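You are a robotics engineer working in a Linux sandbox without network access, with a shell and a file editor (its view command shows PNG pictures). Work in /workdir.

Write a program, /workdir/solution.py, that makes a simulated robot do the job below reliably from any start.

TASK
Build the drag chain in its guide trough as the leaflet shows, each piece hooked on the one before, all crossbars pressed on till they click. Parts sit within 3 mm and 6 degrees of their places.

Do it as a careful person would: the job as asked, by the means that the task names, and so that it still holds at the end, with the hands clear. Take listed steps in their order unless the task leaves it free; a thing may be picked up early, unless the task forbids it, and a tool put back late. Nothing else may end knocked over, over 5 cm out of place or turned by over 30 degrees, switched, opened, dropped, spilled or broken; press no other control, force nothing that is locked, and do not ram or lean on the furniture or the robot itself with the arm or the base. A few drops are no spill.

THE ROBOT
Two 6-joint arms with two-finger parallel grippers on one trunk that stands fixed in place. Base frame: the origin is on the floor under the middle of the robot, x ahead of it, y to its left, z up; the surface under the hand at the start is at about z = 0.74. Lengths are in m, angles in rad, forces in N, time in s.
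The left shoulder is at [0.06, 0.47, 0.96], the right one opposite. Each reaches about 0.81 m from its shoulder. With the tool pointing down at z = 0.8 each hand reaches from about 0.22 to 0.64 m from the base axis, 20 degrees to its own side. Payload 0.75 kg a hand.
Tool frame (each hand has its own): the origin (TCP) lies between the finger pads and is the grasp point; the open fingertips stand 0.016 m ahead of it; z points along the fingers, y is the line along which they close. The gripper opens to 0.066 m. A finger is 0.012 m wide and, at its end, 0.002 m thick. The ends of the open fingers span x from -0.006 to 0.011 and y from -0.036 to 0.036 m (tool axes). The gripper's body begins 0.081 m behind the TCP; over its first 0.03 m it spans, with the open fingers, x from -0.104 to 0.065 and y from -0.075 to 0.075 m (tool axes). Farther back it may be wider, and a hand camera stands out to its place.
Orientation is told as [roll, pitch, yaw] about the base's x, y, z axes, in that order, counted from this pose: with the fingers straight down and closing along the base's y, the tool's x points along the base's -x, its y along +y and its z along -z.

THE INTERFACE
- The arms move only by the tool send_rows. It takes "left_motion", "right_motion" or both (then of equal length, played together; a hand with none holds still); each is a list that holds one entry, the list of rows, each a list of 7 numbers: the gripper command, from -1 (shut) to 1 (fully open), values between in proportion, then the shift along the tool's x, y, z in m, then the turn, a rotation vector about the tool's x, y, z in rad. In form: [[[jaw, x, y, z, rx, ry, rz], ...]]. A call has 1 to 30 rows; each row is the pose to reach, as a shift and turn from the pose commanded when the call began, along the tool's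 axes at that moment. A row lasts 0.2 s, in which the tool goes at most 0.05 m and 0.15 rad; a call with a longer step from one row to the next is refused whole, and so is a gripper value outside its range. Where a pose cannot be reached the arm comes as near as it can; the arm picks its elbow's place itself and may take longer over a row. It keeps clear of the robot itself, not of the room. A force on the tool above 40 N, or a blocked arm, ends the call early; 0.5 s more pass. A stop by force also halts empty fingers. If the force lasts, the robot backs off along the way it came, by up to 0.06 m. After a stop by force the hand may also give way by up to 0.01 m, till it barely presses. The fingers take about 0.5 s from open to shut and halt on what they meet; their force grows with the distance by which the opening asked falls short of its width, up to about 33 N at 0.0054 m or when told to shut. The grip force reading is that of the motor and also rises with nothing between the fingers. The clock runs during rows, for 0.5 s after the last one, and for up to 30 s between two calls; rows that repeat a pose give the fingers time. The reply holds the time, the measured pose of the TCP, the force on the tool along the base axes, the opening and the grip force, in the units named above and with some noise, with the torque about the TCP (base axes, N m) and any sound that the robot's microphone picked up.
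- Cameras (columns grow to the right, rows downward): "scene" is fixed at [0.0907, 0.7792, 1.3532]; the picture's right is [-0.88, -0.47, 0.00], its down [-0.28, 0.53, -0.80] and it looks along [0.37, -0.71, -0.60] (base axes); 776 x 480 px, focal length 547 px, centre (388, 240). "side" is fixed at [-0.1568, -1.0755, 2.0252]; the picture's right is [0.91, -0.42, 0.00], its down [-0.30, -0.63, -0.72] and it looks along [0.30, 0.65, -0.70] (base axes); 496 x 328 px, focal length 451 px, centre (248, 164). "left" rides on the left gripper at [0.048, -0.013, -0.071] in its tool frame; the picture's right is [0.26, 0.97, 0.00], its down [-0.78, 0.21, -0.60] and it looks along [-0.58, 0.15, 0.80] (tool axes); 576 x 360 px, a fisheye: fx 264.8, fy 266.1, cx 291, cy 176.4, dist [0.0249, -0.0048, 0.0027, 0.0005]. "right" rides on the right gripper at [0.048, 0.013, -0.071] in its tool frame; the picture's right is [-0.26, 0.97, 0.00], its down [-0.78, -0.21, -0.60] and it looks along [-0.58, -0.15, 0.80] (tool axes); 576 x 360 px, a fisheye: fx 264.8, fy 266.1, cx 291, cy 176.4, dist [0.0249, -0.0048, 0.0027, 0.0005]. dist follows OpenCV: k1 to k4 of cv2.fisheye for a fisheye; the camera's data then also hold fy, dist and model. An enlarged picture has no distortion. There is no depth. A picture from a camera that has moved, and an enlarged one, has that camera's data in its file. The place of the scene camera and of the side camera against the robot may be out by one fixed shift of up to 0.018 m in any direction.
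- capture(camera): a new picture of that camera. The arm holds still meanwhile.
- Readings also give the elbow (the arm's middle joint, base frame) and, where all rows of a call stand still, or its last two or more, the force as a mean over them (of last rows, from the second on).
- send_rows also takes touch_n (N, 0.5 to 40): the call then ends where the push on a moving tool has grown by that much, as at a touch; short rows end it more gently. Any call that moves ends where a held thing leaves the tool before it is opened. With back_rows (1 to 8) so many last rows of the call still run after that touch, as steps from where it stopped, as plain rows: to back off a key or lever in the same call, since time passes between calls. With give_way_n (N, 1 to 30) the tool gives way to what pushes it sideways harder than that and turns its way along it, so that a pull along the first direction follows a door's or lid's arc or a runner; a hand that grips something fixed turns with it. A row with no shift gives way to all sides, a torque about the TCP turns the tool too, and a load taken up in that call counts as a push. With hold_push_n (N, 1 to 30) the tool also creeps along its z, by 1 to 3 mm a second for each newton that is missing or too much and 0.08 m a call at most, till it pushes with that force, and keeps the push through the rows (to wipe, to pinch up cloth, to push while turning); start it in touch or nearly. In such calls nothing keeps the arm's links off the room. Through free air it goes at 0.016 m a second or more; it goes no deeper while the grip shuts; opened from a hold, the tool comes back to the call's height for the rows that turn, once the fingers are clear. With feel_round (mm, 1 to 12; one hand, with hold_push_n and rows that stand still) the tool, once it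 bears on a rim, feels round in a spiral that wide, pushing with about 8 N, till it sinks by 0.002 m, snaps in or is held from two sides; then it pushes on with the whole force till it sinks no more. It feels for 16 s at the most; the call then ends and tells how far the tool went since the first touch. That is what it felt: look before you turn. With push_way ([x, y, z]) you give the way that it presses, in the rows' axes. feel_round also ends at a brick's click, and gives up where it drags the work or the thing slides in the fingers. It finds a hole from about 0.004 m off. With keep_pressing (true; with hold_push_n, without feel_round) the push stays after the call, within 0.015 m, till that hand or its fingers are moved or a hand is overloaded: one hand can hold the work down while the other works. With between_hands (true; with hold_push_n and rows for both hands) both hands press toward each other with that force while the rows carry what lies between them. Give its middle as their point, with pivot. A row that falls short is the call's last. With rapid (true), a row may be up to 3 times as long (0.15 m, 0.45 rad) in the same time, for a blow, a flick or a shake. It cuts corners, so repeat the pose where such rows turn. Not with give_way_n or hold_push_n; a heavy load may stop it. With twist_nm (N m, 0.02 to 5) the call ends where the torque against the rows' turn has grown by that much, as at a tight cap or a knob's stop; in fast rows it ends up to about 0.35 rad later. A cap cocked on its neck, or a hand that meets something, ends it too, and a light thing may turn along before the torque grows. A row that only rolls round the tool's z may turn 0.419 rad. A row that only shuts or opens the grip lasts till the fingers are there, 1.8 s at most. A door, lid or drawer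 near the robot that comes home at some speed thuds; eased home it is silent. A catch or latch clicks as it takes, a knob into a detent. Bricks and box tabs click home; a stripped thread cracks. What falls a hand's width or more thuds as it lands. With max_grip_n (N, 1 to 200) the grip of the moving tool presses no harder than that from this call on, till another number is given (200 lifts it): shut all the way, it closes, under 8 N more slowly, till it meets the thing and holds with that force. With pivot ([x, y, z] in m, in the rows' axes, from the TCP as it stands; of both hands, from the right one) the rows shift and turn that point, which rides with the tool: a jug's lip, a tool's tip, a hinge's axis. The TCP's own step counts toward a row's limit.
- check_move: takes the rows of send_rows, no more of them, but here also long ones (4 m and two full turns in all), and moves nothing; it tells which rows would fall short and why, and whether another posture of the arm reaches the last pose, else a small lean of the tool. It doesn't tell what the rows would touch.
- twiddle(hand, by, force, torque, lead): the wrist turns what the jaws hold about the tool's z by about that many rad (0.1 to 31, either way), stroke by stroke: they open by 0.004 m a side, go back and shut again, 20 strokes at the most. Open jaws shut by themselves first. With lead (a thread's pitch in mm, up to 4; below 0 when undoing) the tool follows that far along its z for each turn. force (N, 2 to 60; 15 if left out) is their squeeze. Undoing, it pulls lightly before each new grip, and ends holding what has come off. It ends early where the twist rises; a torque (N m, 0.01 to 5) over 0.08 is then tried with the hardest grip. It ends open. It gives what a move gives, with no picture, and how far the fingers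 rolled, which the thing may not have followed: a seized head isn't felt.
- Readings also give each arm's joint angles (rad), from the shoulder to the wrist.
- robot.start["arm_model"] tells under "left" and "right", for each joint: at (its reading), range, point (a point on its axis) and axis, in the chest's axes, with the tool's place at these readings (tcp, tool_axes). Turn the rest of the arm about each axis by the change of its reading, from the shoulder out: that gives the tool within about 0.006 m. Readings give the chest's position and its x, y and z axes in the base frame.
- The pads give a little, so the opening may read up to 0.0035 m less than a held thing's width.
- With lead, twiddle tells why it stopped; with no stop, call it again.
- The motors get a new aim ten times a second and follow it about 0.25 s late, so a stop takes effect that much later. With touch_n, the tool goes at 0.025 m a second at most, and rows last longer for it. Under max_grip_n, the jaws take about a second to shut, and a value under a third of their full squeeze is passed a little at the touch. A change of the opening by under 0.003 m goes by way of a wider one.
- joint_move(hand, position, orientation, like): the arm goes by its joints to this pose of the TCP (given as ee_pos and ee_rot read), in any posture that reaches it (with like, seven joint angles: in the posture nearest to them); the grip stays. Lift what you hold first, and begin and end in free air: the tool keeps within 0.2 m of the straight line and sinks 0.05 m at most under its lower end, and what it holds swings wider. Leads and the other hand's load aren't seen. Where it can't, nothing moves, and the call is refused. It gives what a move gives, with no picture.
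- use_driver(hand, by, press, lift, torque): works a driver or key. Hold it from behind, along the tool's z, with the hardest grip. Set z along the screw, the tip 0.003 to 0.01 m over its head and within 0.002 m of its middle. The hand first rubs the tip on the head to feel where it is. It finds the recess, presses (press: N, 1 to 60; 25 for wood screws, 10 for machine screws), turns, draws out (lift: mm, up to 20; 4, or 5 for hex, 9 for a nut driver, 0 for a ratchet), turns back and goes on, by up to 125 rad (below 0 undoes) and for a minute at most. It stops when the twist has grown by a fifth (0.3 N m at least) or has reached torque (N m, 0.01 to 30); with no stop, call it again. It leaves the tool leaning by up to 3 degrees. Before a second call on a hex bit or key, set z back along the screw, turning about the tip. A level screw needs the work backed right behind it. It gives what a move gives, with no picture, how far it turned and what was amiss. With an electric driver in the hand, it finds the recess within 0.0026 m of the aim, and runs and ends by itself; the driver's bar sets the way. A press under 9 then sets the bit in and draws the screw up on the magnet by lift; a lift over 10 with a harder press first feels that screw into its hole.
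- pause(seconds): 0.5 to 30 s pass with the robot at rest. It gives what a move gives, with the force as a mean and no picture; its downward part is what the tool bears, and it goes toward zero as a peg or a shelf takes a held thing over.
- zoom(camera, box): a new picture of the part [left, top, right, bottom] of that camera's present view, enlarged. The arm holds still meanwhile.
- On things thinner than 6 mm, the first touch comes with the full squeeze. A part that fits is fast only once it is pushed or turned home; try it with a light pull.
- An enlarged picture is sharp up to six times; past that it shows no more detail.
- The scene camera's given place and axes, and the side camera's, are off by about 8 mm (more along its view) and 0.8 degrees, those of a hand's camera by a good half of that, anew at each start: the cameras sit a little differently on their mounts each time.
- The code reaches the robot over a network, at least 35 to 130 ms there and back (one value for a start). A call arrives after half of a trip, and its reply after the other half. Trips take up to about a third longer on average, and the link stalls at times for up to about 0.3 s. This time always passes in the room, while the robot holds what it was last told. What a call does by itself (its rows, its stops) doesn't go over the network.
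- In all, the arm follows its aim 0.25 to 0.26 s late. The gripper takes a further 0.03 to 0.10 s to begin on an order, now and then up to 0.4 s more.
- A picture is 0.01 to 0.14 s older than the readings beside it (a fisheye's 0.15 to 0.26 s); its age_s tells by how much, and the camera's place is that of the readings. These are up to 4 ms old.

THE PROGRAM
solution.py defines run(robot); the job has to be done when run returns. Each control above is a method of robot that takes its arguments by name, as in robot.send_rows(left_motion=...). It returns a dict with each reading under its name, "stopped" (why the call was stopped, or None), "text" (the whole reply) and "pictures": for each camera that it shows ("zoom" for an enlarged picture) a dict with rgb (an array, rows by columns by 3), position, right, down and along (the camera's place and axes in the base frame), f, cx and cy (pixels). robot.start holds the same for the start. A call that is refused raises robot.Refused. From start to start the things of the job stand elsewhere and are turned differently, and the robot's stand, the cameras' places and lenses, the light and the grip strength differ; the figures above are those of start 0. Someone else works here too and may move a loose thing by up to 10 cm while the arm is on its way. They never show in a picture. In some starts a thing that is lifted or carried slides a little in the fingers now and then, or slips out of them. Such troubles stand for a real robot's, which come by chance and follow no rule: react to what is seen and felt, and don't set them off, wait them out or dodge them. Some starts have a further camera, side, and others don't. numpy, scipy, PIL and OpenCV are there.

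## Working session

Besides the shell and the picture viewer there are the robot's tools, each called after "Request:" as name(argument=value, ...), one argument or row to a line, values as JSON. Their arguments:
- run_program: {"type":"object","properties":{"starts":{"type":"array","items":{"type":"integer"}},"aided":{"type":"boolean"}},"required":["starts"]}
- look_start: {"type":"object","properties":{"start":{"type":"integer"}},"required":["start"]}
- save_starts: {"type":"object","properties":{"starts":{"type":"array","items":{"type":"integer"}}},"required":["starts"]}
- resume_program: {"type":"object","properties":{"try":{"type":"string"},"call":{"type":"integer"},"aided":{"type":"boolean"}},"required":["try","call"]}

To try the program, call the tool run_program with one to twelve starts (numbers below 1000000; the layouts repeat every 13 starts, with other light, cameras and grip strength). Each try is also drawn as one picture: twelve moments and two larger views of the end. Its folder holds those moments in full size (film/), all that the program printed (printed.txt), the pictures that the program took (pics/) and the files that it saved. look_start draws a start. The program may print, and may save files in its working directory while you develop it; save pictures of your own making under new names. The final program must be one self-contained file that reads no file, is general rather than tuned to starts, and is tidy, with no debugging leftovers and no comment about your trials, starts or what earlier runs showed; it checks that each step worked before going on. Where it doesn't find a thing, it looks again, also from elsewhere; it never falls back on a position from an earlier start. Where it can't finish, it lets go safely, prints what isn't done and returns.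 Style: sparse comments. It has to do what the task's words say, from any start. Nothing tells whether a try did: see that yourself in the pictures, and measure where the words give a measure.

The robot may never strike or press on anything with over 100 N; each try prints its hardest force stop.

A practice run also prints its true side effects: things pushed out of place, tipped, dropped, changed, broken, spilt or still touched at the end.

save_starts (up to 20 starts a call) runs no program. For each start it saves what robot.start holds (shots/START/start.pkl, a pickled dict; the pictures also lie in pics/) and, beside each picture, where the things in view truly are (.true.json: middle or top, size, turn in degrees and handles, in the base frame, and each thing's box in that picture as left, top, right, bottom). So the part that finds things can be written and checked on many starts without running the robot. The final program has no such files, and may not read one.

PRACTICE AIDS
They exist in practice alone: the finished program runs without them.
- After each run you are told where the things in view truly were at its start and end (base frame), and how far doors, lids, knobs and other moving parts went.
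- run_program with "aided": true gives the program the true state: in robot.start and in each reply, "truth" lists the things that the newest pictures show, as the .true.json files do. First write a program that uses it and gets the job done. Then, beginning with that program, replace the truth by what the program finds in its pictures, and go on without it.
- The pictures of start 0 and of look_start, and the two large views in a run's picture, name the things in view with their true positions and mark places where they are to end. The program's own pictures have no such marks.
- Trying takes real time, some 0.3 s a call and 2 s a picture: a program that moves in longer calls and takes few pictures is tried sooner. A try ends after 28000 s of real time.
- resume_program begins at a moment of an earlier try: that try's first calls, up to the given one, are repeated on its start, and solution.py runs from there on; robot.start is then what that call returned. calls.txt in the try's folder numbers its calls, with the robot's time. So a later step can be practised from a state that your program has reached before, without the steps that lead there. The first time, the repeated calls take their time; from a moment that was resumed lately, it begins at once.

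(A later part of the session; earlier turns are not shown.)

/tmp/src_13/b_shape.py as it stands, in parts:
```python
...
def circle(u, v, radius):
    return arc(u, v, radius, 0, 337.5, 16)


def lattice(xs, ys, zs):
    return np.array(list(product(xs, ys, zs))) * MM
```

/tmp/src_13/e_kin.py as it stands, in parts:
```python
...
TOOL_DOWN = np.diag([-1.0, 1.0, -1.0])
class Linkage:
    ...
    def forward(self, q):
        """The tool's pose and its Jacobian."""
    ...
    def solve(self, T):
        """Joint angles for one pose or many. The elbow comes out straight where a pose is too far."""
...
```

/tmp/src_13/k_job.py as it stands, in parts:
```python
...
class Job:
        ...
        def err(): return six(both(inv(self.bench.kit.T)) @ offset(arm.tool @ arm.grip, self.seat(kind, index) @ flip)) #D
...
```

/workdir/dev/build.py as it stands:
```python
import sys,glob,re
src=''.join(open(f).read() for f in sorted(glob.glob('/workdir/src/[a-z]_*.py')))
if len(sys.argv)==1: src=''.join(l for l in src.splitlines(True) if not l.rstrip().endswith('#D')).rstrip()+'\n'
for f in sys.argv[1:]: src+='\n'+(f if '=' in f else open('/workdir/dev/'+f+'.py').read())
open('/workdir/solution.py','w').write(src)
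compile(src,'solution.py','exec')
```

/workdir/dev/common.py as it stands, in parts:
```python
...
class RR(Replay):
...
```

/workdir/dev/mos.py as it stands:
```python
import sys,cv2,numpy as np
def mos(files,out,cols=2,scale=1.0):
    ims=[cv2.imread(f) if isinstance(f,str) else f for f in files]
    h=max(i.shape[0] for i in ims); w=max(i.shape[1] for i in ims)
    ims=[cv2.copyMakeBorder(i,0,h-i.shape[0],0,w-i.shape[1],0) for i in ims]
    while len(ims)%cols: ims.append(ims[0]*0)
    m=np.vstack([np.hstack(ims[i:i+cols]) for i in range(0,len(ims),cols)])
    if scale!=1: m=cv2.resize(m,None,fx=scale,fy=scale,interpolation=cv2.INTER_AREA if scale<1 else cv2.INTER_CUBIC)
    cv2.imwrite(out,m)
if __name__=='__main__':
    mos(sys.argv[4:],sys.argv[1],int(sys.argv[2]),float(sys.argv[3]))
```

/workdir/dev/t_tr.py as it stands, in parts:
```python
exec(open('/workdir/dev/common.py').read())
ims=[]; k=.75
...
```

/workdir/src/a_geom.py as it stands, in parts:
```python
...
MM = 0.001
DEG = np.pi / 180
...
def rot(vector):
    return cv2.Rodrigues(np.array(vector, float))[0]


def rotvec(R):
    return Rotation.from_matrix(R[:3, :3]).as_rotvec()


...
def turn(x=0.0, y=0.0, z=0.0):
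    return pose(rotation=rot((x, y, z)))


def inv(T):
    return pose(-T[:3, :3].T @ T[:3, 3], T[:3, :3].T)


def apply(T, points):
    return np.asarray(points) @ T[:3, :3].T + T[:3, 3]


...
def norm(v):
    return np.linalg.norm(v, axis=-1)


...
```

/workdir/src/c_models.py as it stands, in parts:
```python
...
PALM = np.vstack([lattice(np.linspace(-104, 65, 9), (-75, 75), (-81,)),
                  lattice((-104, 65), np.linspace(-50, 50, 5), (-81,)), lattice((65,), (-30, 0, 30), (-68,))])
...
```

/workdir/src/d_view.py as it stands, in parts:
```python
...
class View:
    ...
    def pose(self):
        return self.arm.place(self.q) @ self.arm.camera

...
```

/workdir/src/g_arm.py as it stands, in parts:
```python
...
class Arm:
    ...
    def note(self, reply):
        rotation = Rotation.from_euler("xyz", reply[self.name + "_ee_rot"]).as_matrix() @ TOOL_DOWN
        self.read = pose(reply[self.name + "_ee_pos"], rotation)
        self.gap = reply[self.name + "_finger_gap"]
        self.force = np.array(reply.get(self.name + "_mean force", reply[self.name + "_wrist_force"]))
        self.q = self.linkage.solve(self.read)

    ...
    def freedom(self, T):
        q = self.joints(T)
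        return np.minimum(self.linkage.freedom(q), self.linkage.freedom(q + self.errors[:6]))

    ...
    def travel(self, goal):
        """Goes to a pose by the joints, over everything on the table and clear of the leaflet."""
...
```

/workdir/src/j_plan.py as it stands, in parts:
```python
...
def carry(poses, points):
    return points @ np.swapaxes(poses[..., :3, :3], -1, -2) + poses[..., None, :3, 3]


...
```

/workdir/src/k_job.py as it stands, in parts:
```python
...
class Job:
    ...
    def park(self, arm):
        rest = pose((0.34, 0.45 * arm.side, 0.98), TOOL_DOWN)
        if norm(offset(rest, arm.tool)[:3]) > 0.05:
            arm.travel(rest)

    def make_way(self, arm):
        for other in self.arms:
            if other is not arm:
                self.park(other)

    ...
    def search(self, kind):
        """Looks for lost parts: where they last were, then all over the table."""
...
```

View /workdir/pics/m1.png

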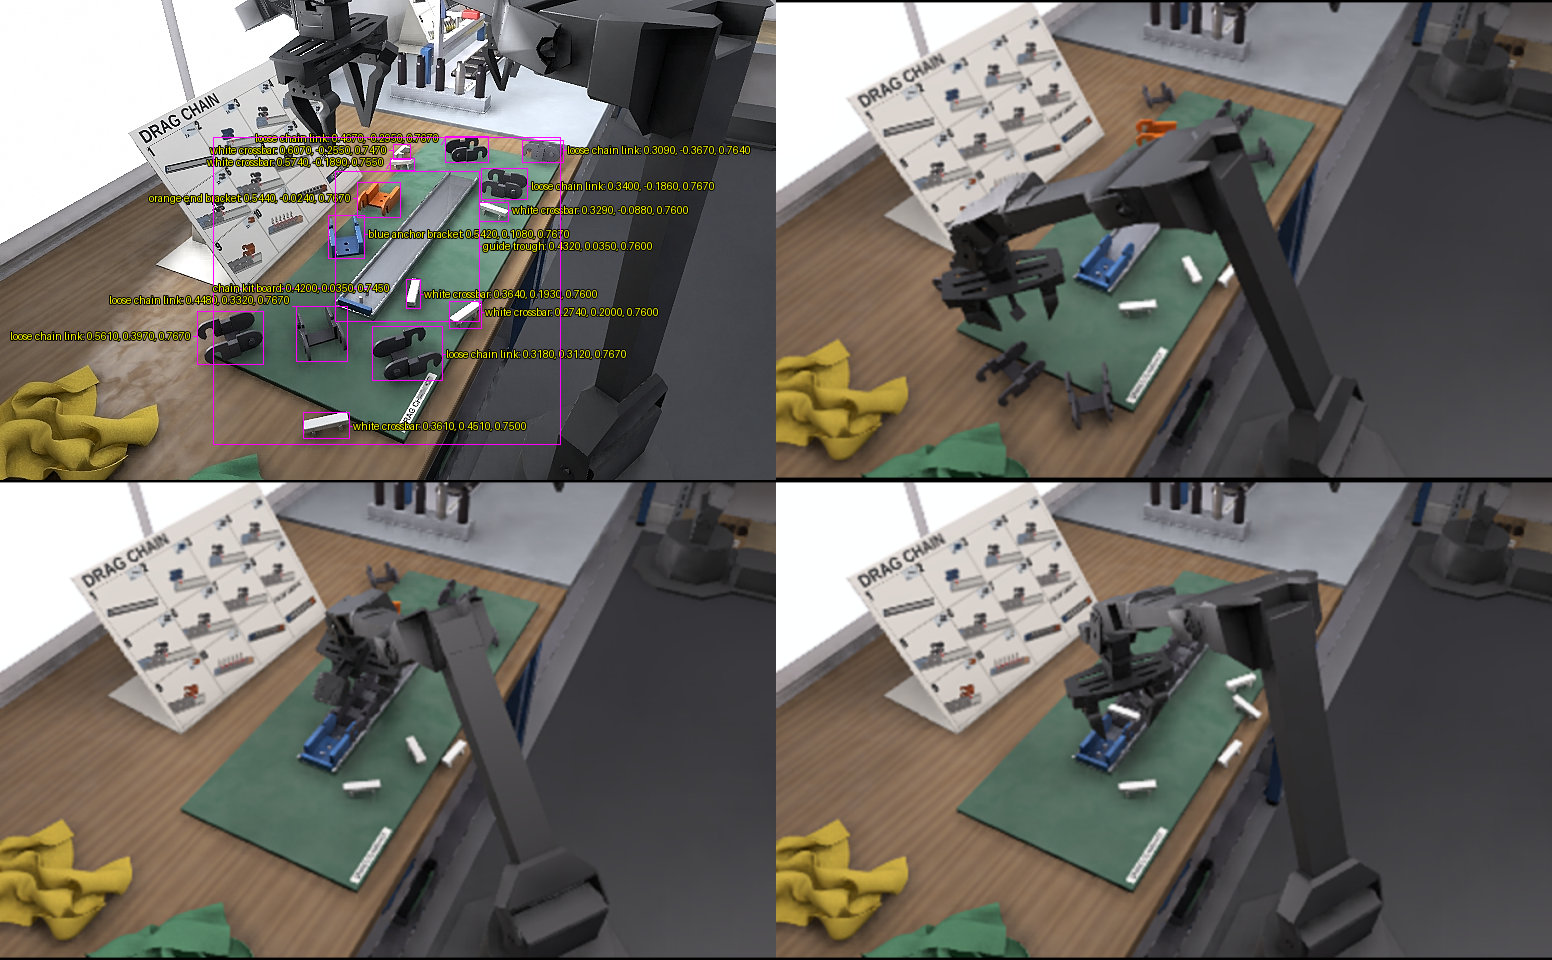

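```bash
cd /workdir; cat > dev/x_trunk.py <<'E'
def run(robot):
    import pickle
    job=Job(robot); rng=np.random.default_rng(1); out=[]
    for a in job.arms: job.park(a)
    for arm in job.arms:
        job.make_way(arm)
        arm.travel(pose((0.36,0.15*arm.side,0.88),TOOL_DOWN))
        n=0
        while n<170:
            p=rng.uniform((0.24,-0.25,0.75),(0.42,0.25,0.88)); az=rng.uniform(-np.pi,np.pi); t=rng.uniform(0,70)*DEG
            T=pose(p)@turn(z=az)@turn(y=t)@turn(z=rng.uniform(0,6.28))@pose(rotation=TOOL_DOWN)
            w=apply(T,(0,0,-arm.linkage.hand))
            if arm.freedom(T)<0.15 or w[0]>0.2 or abs(w[1])>0.33: continue
            n+=1; s=inv(arm.linkage.forward(arm.q+arm.lag)[0])@T
            try: r=robot.check_move(**{arm.name+'_motion':[[[1.0,*map(float,s[:3,3]),*map(float,rotvec(s))]]]})['text']
            except robot.Refused as e: r='REF '+str(e)
            out.append((arm.name,T,w,r))
    pickle.dump(out,open('trunk.pkl','wb'))
E
python3 dev/build.py x_trunk "def dbg(*a,b=0): pass"
```

```text
(no output)
```

Request:
run_program(
  starts=[100],
  aided=true,
)

```text
start 100: the program ran to its end; ended at 36 s after 345 calls; force stops 0; side effects: none; picture: runs/015_start100/film.png
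truly, at the start (base frame, m): blue anchor bracket middle [0.583, 0.098, 0.767], turned 122.0 degrees; orange end bracket middle [0.591, -0.141, 0.767], turned -57.0 degrees; loose chain link middle [0.376, 0.451, 0.763], turned -43.0 degrees; loose chain link middle [0.477, 0.388, 0.767], turned -91.0 degrees; loose chain link middle [0.577, 0.281, 0.767], turned -114.0 degrees; loose chain link middle [0.329, -0.213, 0.767], turned -82.0 degrees; loose chain link middle [0.665, -0.308, 0.757], turned -90.0 degrees; loose chain link middle [0.467, -0.33, 0.767], turned 56.0 degrees; white crossbar middle [0.306, 0.172, 0.755], turned 27.0 degrees; white crossbar middle [0.305, 0.289, 0.75], turned 11.0 degrees; white crossbar middle [0.368, -0.128, 0.76], turned -150.0 degrees; white crossbar middle [0.375, 0.11, 0.76], turned 98.0 degrees; white crossbar middle [0.298, -0.051, 0.747], turned -163.0 degrees; white crossbar middle [0.296, 0.044, 0.75], turned 166.0 degrees; chain kit board middle [0.47, 0.035, 0.745], turned -90.0 degrees; guide trough middle [0.482, 0.035, 0.76], turned -90.0 degrees
truly, at the end (base frame, m): blue anchor bracket middle [0.583, 0.098, 0.767], turned 122.0 degrees; orange end bracket middle [0.591, -0.141, 0.767], turned -57.0 degrees; loose chain link middle [0.376, 0.451, 0.763], turned -43.0 degrees; loose chain link middle [0.477, 0.388, 0.767], turned -91.0 degrees; loose chain link middle [0.577, 0.281, 0.767], turned -114.0 degrees; loose chain link middle [0.329, -0.213, 0.767], turned -82.0 degrees; loose chain link middle [0.665, -0.308, 0.757], turned -90.0 degrees; loose chain link middle [0.467, -0.33, 0.767], turned 56.0 degrees; white crossbar middle [0.306, 0.172, 0.755], turned 27.0 degrees; white crossbar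 middle [0.305, 0.289, 0.75], turned 11.0 degrees; white crossbar middle [0.368, -0.128, 0.76], turned -150.0 degrees; white crossbar middle [0.375, 0.11, 0.76], turned 98.0 degrees; white crossbar middle [0.298, -0.051, 0.747], turned -163.0 degrees; white crossbar middle [0.296, 0.044, 0.75], turned 166.0 degrees; chain kit board middle [0.47, 0.035, 0.745], turned -90.0 degrees; guide trough middle [0.482, 0.035, 0.76], turned -90.0 degrees
```

```bash
cd /workdir; cat > /tmp/e.py <<'E'
exec(open('/workdir/dev/common.py').read())
import re,collections
O=pickle.load(open('runs/015_start100/trunk.pkl','rb'))
c=collections.Counter(re.sub(r'[-\d.]+','#',o[3])[:230].replace('left','X').replace('right','X') for o in O)
for k,n in c.most_common(6): print(n,repr(k))
img=np.full((330,700,3),255,np.uint8)
for a,T,w,r in O:
    col=(0,0,255) if 'body' in r else (0,160,0) if 'short' not in r else (255,0,0)
    cv2.circle(img,(int(350-w[1]*1000*(1 if a=='left' else -1)),int(230-w[0]*1000)),4,col,-1)
cv2.circle(img,(350,230),200,(0,0,0));cv2.circle(img,(350,230),150,(0,0,0))
cv2.imwrite('pics/m1.png',img)
b=[(round(norm(w[:2]),3),w.round(2)) for a,T,w,r in O if 'body' in r]; print(sorted(b,key=first)[-8:])
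E
python3 /tmp/e.py
```

```text
131 'every row is in reach'
80 "X hand would fall short: row # (row #: the arm would meet the robot's body; short by # m and # rad; no clear posture reaches the last pose from here; it does with the tool turned by [#, #, #] rad about the base axes)"
58 'X hand would fall short: row # (row #: joint # at its end (# is at the shoulder); short by # m and # rad; another posture of the arm reaches the last pose)'
36 'X hand would fall short: row # (row #: joint # at its end (# is at the shoulder); short by # m and # rad; no clear posture reaches the last pose from here; it does with the tool turned by [#, #, #] rad about the base axes)'
12 "X hand would fall short: row # (row #: the arm would meet the robot's body; short by # m and # rad; no clear posture reaches the last pose from here)"
9 'X hand would fall short: row # (row #: joint # at its end (# is at the shoulder); short by # m and # rad; no clear posture reaches the last pose from here)'
[(np.float64(0.265), array([ 0.18, -0.19,  0.94])), (np.float64(0.267), array([0.18, 0.2 , 0.89])), (np.float64(0.268), array([0.18, 0.2 , 0.95])), (np.float64(0.282), array([ 0.17, -0.22,  0.94])), (np.float64(0.293), array([ 0.14, -0.26,  0.93])), (np.float64(0.311), array([ 0.17, -0.26,  0.94])), (np.float64(0.337), array([ 0.17, -0.29,  0.87])), (np.float64(0.356), array([0.17, 0.31, 0.86]))]
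```

View /workdir/pics/m1.png

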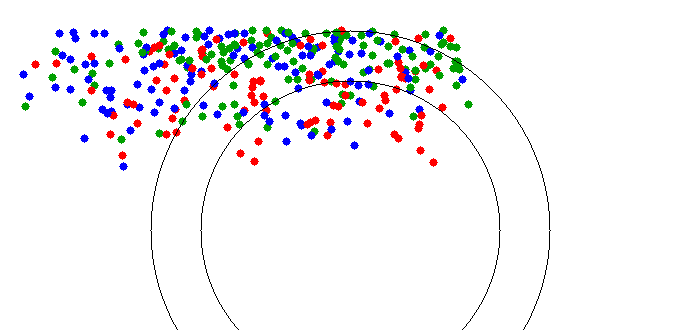

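```bash
cd /workdir; cat > /tmp/e.py <<'E'
exec(open('/workdir/dev/common.py').read())
O=pickle.load(open('runs/015_start100/trunk.pkl','rb'))
R=RR('14_100'); j=Job(R); A={a.name:a for a in j.arms}
print(A['left'].linkage.low,A['left'].linkage.high,A['right'].linkage.low,A['right'].linkage.high,A['left'].linkage.hand)
img=np.full((360,1200,3),255,np.uint8)
for a,T,w,r in O:
    q=A[a].linkage.solve(T); s=A[a].side
    col=(0,0,255) if 'body' in r else (0,160,0) if 'short' not in r or 'another' in r else (255,0,0)
    for k,x in enumerate((q[5]*s*60,q[3]*s*60,(q[2]-2)*200)):
        cv2.circle(img,(int(200+400*k+x),int(350-q[4]*150)),3,col,-1)
cv2.imwrite('pics/m1.png',img)
for s in (100,101,102,103,104,106,108,109):
    R=RR(f'14_{s}'); j=Job(R); last=-9
    for i,(n,k,r) in enumerate(R.L):
        if 'out of reach' in r.get('text',''):
            a=j.arms['right_motion' in k]; a.note(r)
            if i>last+30: print(s,i,a.name,a.q,[l for l in r['text'].splitlines() if 'out of reach' in l][0][60:170])
            last=i
E
python3 /tmp/e.py
```

```text
[-3.05 -3.19 -0.16 -3.05 -1.83 -3.06] [ 3.05 -0.15  2.91  3.05  2.2   3.05] [-3.05 -3.19 -0.16 -3.06 -1.83 -3.05] [ 3.05 -0.15  2.91  3.05  2.2   3.06] 0.19972315839681687
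100 473 left [-0.69 -0.47  0.92 -0.58  0.8  -1.9 ] w 1 (row 1: the arm can't take that pose from this posture; short by 0.0 m and 0.07 rad)
100 507 right [ 1.48 -0.93  1.92 -1.57  0.83  2.44] ow 6 (row 6: the arm would meet the robot's body; short by 0.028 m and 0.017 rad)
102 54 right [ 1.24 -0.51  1.08 -0.72  0.92 -1.46] ow 3 (row 3: the arm would meet the robot's body; short by 0.012 m and 0.0 rad)
104 496 right [ 1.36 -0.89  1.94 -1.92  0.75  2.59] ow 18 (row 18: the arm would meet the robot's body; short by 0.008 m and 0.017 rad)
```

View /workdir/pics/m1.png

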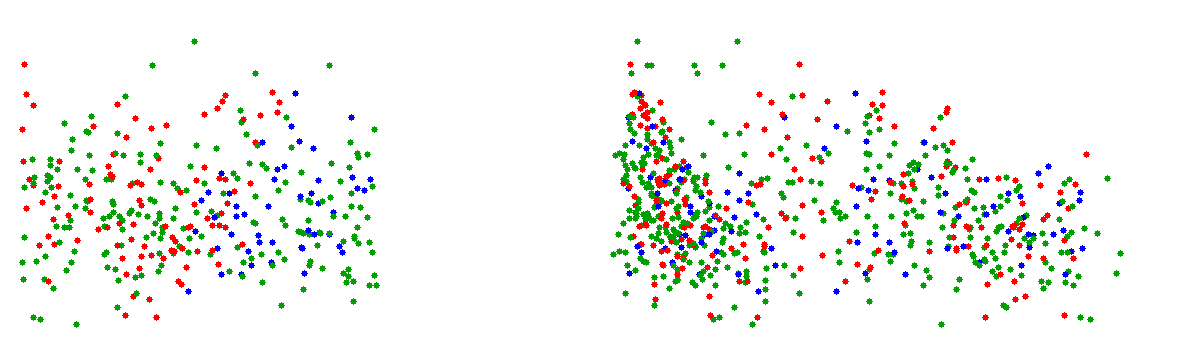

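```bash
cd /workdir; cat > /tmp/e.py <<'E'
exec(open('/workdir/dev/common.py').read())
O=pickle.load(open('runs/015_start100/trunk.pkl','rb'))
T=np.array([o[1] for o in O]); bad=np.array(['no clear posture' in o[3] for o in O]); print(bad.mean())
res=[]
for p in lattice(range(-240,241,20),range(-100,101,50),range(-300,1,25)):
    w=T[:,:3,:3]@p+T[:,:3,3]
    for name,f in (('r',norm(w[:,:2])),('x',w[:,0]),('z',w[:,2]),('xz',w[:,0]+w[:,2])):
        o=np.argsort(f); err=np.cumsum(~bad[o])+bad.sum()-np.cumsum(bad[o]); res.append((err.min(),name,p,round(f[o][err.argmin()],3)))
for r in sorted(res,key=first)[:8]: print(r)
e,n,p,th=min(res,key=first); W=T[:,:3,:3]@p+T[:,:3,3]
img=np.full((420,1300,3),255,np.uint8)
for w,b in zip(W,bad):
    col=(0,0,255) if b else (0,160,0)
    cv2.circle(img,(int(420-w[1]*1000),int(390-w[0]*1000)),4,col,-1); cv2.circle(img,(int(900+w[0]*1000),int(1120-w[2]*1000)),4,col,-1)
cv2.imwrite('pics/m1.png',img)
E
python3 /tmp/e.py
```

```text
0.4088235294117647
(np.int64(43), 'xz', array([-0.02,  0.  , -0.1 ]), np.float64(1.094))
(np.int64(46), 'xz', array([-0.02,  0.  , -0.07]), np.float64(1.087))
(np.int64(48), 'xz', array([-0.02,  0.  , -0.05]), np.float64(1.076))
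(np.int64(50), 'xz', array([ 0.  ,  0.  , -0.05]), np.float64(1.086))
(np.int64(52), 'xz', array([-0.02,  0.  , -0.12]), np.float64(1.097))
(np.int64(52), 'xz', array([ 0.  ,  0.  , -0.07]), np.float64(1.096))
(np.int64(53), 'xz', array([-0.02,  0.  , -0.03]), np.float64(1.084))
(np.int64(55), 'xz', array([-0.04,  0.  , -0.05]), np.float64(1.083))
```

View /workdir/pics/m1.png

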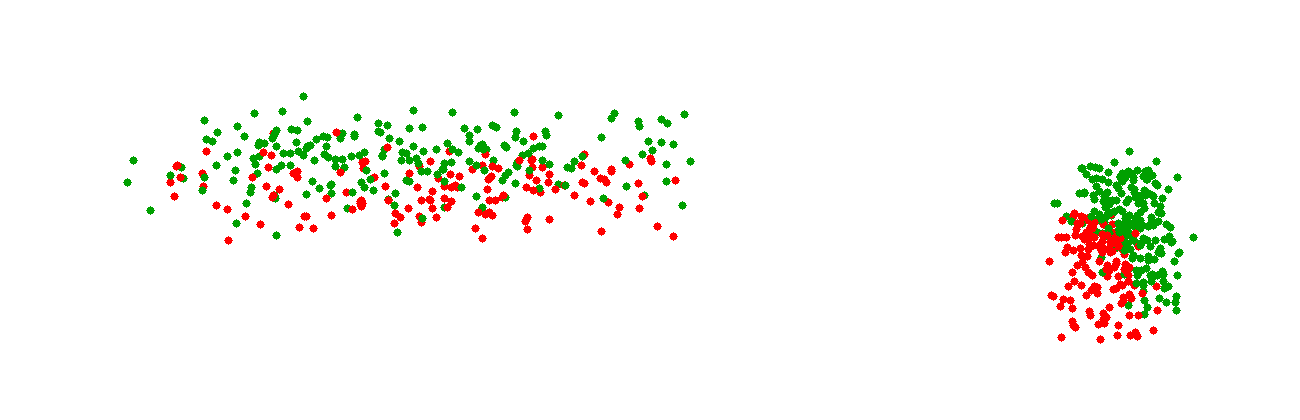

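```bash
cd /workdir; cat > /tmp/e.py <<'E'
exec(open('/workdir/dev/common.py').read())
O=pickle.load(open('runs/015_start100/trunk.pkl','rb'))
T=np.array([o[1] for o in O]); bad=np.array(['no clear posture' in o[3] for o in O])
def pts(p): return np.vstack([lattice((-p[0],0,p[1]),(-p[2],0,p[2]),(-81,-p[3])),lattice((-p[4],),(-p[5],p[5]),(-81,-p[6])),lattice((p[7],),(-p[8],p[8]),(-p[9],-p[10])),lattice((-p[11],p[11]),(-p[11],p[11]),(-150,-200))])*1.0
def clear(P,xb,zb):
    W=carry(T,P); return np.maximum(W[...,0]-xb*MM,W[...,2]-zb*MM).min(1)
def loss(p): c=clear(pts(p),p[12],p[13]); return np.minimum(np.logaddexp(0,np.where(bad,c,-c)/0.003),5).sum()
best=min((( (clear(PALM,x,z)<0)!=bad).sum(),x,z) for x in range(100,220,5) for z in range(780,900,5)); print('PALM',best)
rng=np.random.default_rng(0); p=np.array([35,35,75,110,104,30,110,65,30,68,110,25,best[1],best[2]],float); l=loss(p)
for i in range(12000):
    q=p+rng.normal(size=14)*6*(rng.random(14)<.3); q[2]=75; m=loss(q)
    if m<l: p,l=q,m
c=clear(pts(p),p[12],p[13]); print(p.round(),l,((c<0)!=bad).sum(),np.sort(c[bad])[-6:]/MM,np.sort(c[~bad])[:6]/MM)
c=clear(PALM,*best[1:]); print(np.sort(c[bad])[-8:]/MM,np.sort(c[~bad])[:8]/MM)
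for s,i in ((100,507),(100,513),(102,54),(104,496)):
    R=RR(f'14_{s}'); a=Job(R).arms[1]; a.note(R.L[i][2]); T=a.read[None]; print(s,T[0,:3,3],clear(pts(p),p[12],p[13])/MM,clear(PALM,*best[1:])/MM, R.L[i][2]['left_ee_pos'],R.start['chest position'])
E
python3 /tmp/e.py
```

```text
PALM (np.int64(50), 175, 815)
[ 12.  21.  75.  94.  89.  29. 127.  51.   1.  80. 116.  18. 172. 834.] 48.018564445581546 19 [ 1.48  1.61  6.83  7.46 18.07 22.97] [-7.81 -3.83 -2.57 -2.34 -1.2  -0.75]
[10.96 12.65 13.98 18.53 19.97 21.12 41.5  67.03] [-29.63 -27.16 -25.11 -24.27 -22.22 -22.22 -21.41 -18.54]
100 [ 0.25 -0.07  0.84] [11.25] [10.61] [0.3368, 0.4489, 0.9836] [-0.0, 0.0, 0.9599]
100 [ 0.25 -0.07  0.84] [11.32] [10.51] [0.3367, 0.449, 0.9837] [-0.0, 0.0, 0.9599]
102 [0.34 0.02 0.78] [20.97] [30.86] [0.338, 0.4529, 0.9772] [0.0002, 0.0, 0.96]
104 [ 0.28 -0.05  0.83] [16.09] [5.07] [0.3323, 0.4488, 0.9827] [0.0001, 0.0, 0.96]
```

```bash
cd /workdir; cat > /tmp/e.py <<'E'
exec(open('/workdir/dev/common.py').read())
O=pickle.load(open('runs/015_start100/trunk.pkl','rb'))
T=[o[1] for o in O]; bad=['no clear posture' in o[3] for o in O]; n0=len(T)
for s in (100,101,102,103,104,106,108,109):
    R=RR(f'14_{s}'); j=Job(R)
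    for i,(n,k,r) in enumerate(R.L):
        if n=='send_rows':
            a=j.arms['right_motion' in k]; prev=a.read; a.note(r)
            if "robot's body" in r['text']:
                rows=k[a.name+'_motion'][0]; import re; m=re.search(r'row (\d+): the arm would meet.*short by (\S+)',r['text']); row=rows[int(m.group(1))-1]
                if len(T)<n0+400 and i%2: T.append(prev@pose(row[1:4],rot(row[4:]))); bad.append(True)
            elif apply(a.read,PALM)[:,0].min()<0.2 and a.read[2,3]<.8: T.append(a.read); bad.append(False)
T=np.array(T); bad=np.array(bad); print(len(T),bad[n0:].sum())
def pts(p): return np.vstack([lattice((-p[0],p[1]),(-75,-40,0,40,75),(-81,-p[3])),lattice((-104,-70),(-p[5],p[5]),(-p[4],-p[6])),lattice((65,),(-p[8],p[8]),(-p[9],-p[10])),lattice((-p[11],p[7]),(-p[2],p[2]),(-125,-150,-175,-200))])*1.0
def clear(P,xb,zb):
    W=carry(T,P); return np.maximum(W[...,0]-xb*MM,W[...,2]-zb*MM).min(1)
def loss(p): c=clear(pts(p),p[12],p[13]); return np.minimum(np.logaddexp(0,np.where(bad,c,-c)/0.003),5).sum()
for seed in (0,1):
    rng=np.random.default_rng(seed); p=np.array([35,35,25,110,90,30,110,25,30,68,110,25,165,830],float); l=loss(p)
    for i in range(9000):
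        q=p+rng.normal(size=14)*6*(rng.random(14)<.3); m=loss(q)
        if m<l: p,l=q,m
    c=clear(pts(p),p[12],p[13]); print(p.round(),l,((c<0)!=bad).sum(),np.sort(c[bad])[-9:]/MM,np.sort(c[~bad])[:6]/MM)
    print(c[n0:][bad[n0:]]/MM)
for i in np.flatnonzero(bad&(c>3*MM)): print(i,T[i,:3,3],T[i,:3,2],T[i,:3,0],round(c[i]/MM))
E
python3 /tmp/e.py
```

```text
405 20
[ 22.  22.  14.  96. 109.  25. 125.  26.  -1.  63. 116.  19. 170. 833.] 47.69620421687169 18 [-0.25  0.39  0.47  0.54  2.6   5.86  7.    7.64 22.77] [-7.24 -4.56 -2.7  -1.21 -1.15 -0.96]
[-23.3   -4.38  -6.87  -7.01  -7.29  -7.69  -7.21  -7.34  -7.4   -7.58 -19.47 -21.18 -20.08 -23.23 -18.5  -18.2  -18.87 -12.73  -2.59 -11.65]
[ 23.  22.  14.  97. 110.  26. 126.  25.  14.  59.  92.  19. 169. 833.] 47.71395295104466 18 [-0.06  0.18  0.25  0.47  0.56  6.39  7.3   7.43 22.51] [-5.58 -4.24 -2.82 -0.9  -0.8  -0.63]
[-27.6   -5.52  -7.85  -7.98  -8.22  -8.62  -8.16  -8.32  -8.39  -8.54 -20.8  -22.51 -21.45 -24.56 -19.86 -19.57 -20.24  -2.81   0.56  -2.41]
2 [ 0.26 -0.06  0.79] [ 0.34 -0.35 -0.87] [ 0.88 -0.19  0.43] 6
8 [0.24 0.07 0.78] [ 0.23 -0.06 -0.97] [-0.13  0.99 -0.1 ] 7
250 [0.24 0.02 0.82] [ 0.44  0.24 -0.86] [0.35 0.84 0.41] 23
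279 [ 0.26 -0.17  0.86] [ 0.69  0.38 -0.61] [0.4  0.5  0.76] 7
```

```bash
cd /workdir; cat runs/014_start*/notes.txt | grep -E "FITTED (link|end|anchor)" | python3 -c "
import sys,re,numpy as np
np.set_printoptions(precision=1,suppress=True)
L=list(sys.stdin); print(len(L),sum('False' in l for l in L))
A=np.array([[float(x) for x in re.findall(r'-?\d+\.\d',l)][:9] for l in L]); A[:,6]=(A[:,6]+25)%50-25
print(A.min(0),A.max(0),A.std(0),sep='\n')"; grep -h -B3 DROPPED runs/01[34]_start*/notes.txt | cut -c1-140; grep -h "slid?" runs/014_start*/notes.txt | awk '{gsub(/[][]/,""); if ($4>$3+0.1) print}' | cut -c1-80 | wc -l; for s in 100 101 102 103 104 106 108 109; do echo $s $(grep -h "slid?" runs/014_start$s/notes.txt | awk '{gsub(/[][]/,""); if ($4>$3+0.1) printf "%s:(%d,%d,%d°) ", $1,$5,$7,$9}'); done
```

```text
63 0
[-3.  -0.7  0.1 -0.9 -1.3 -1.2 -2.6 -1.6  0.1]
[0.7 0.6 3.3 0.5 1.2 0.9 2.1 0.9 3.3]
[0.5 0.3 0.6 0.3 0.4 0.4 1.1 0.7 0.6]
[238] at 1.7 [-0.8 -0.6 1.3 -0.2 0.2 -0.1]
[239] gap 0.0565 [0.8 0.2 3.6]
[240] STOPPED stopped in row 6 (right hand): the held thing left the tool; the commanded pose is now the measured one
[240] DROPPED [650.9 -285.0 809.0]
--
[305] at 1.4 [-0.2 -0.8 -1.1 -0.1 -0.0 0.0]
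[306] gap 0.0547 [-0.4 -0.2 0.4]
[307] STOPPED stopped in row 6 (right hand): the held thing left the tool; the commanded pose is now the measured one
[307] DROPPED [583.5 -147.7 824.4]
15
100 395:(-1,1,-8°) 427:(-1,0,-7°)
101 48:(0,1,0°) 578:(0,3,4°) 606:(0,1,8°)
102 99:(-19,10,-28°) 400:(0,0,2°) 552:(-3,-1,-12°) 572:(4,0,17°)
103 375:(-3,-4,-18°) 669:(0,2,-3°)
104 455:(-1,0,-2°)
106
108 254:(7,9,22°) 257:(6,14,25°)
109 489:(0,3,-2°)
```

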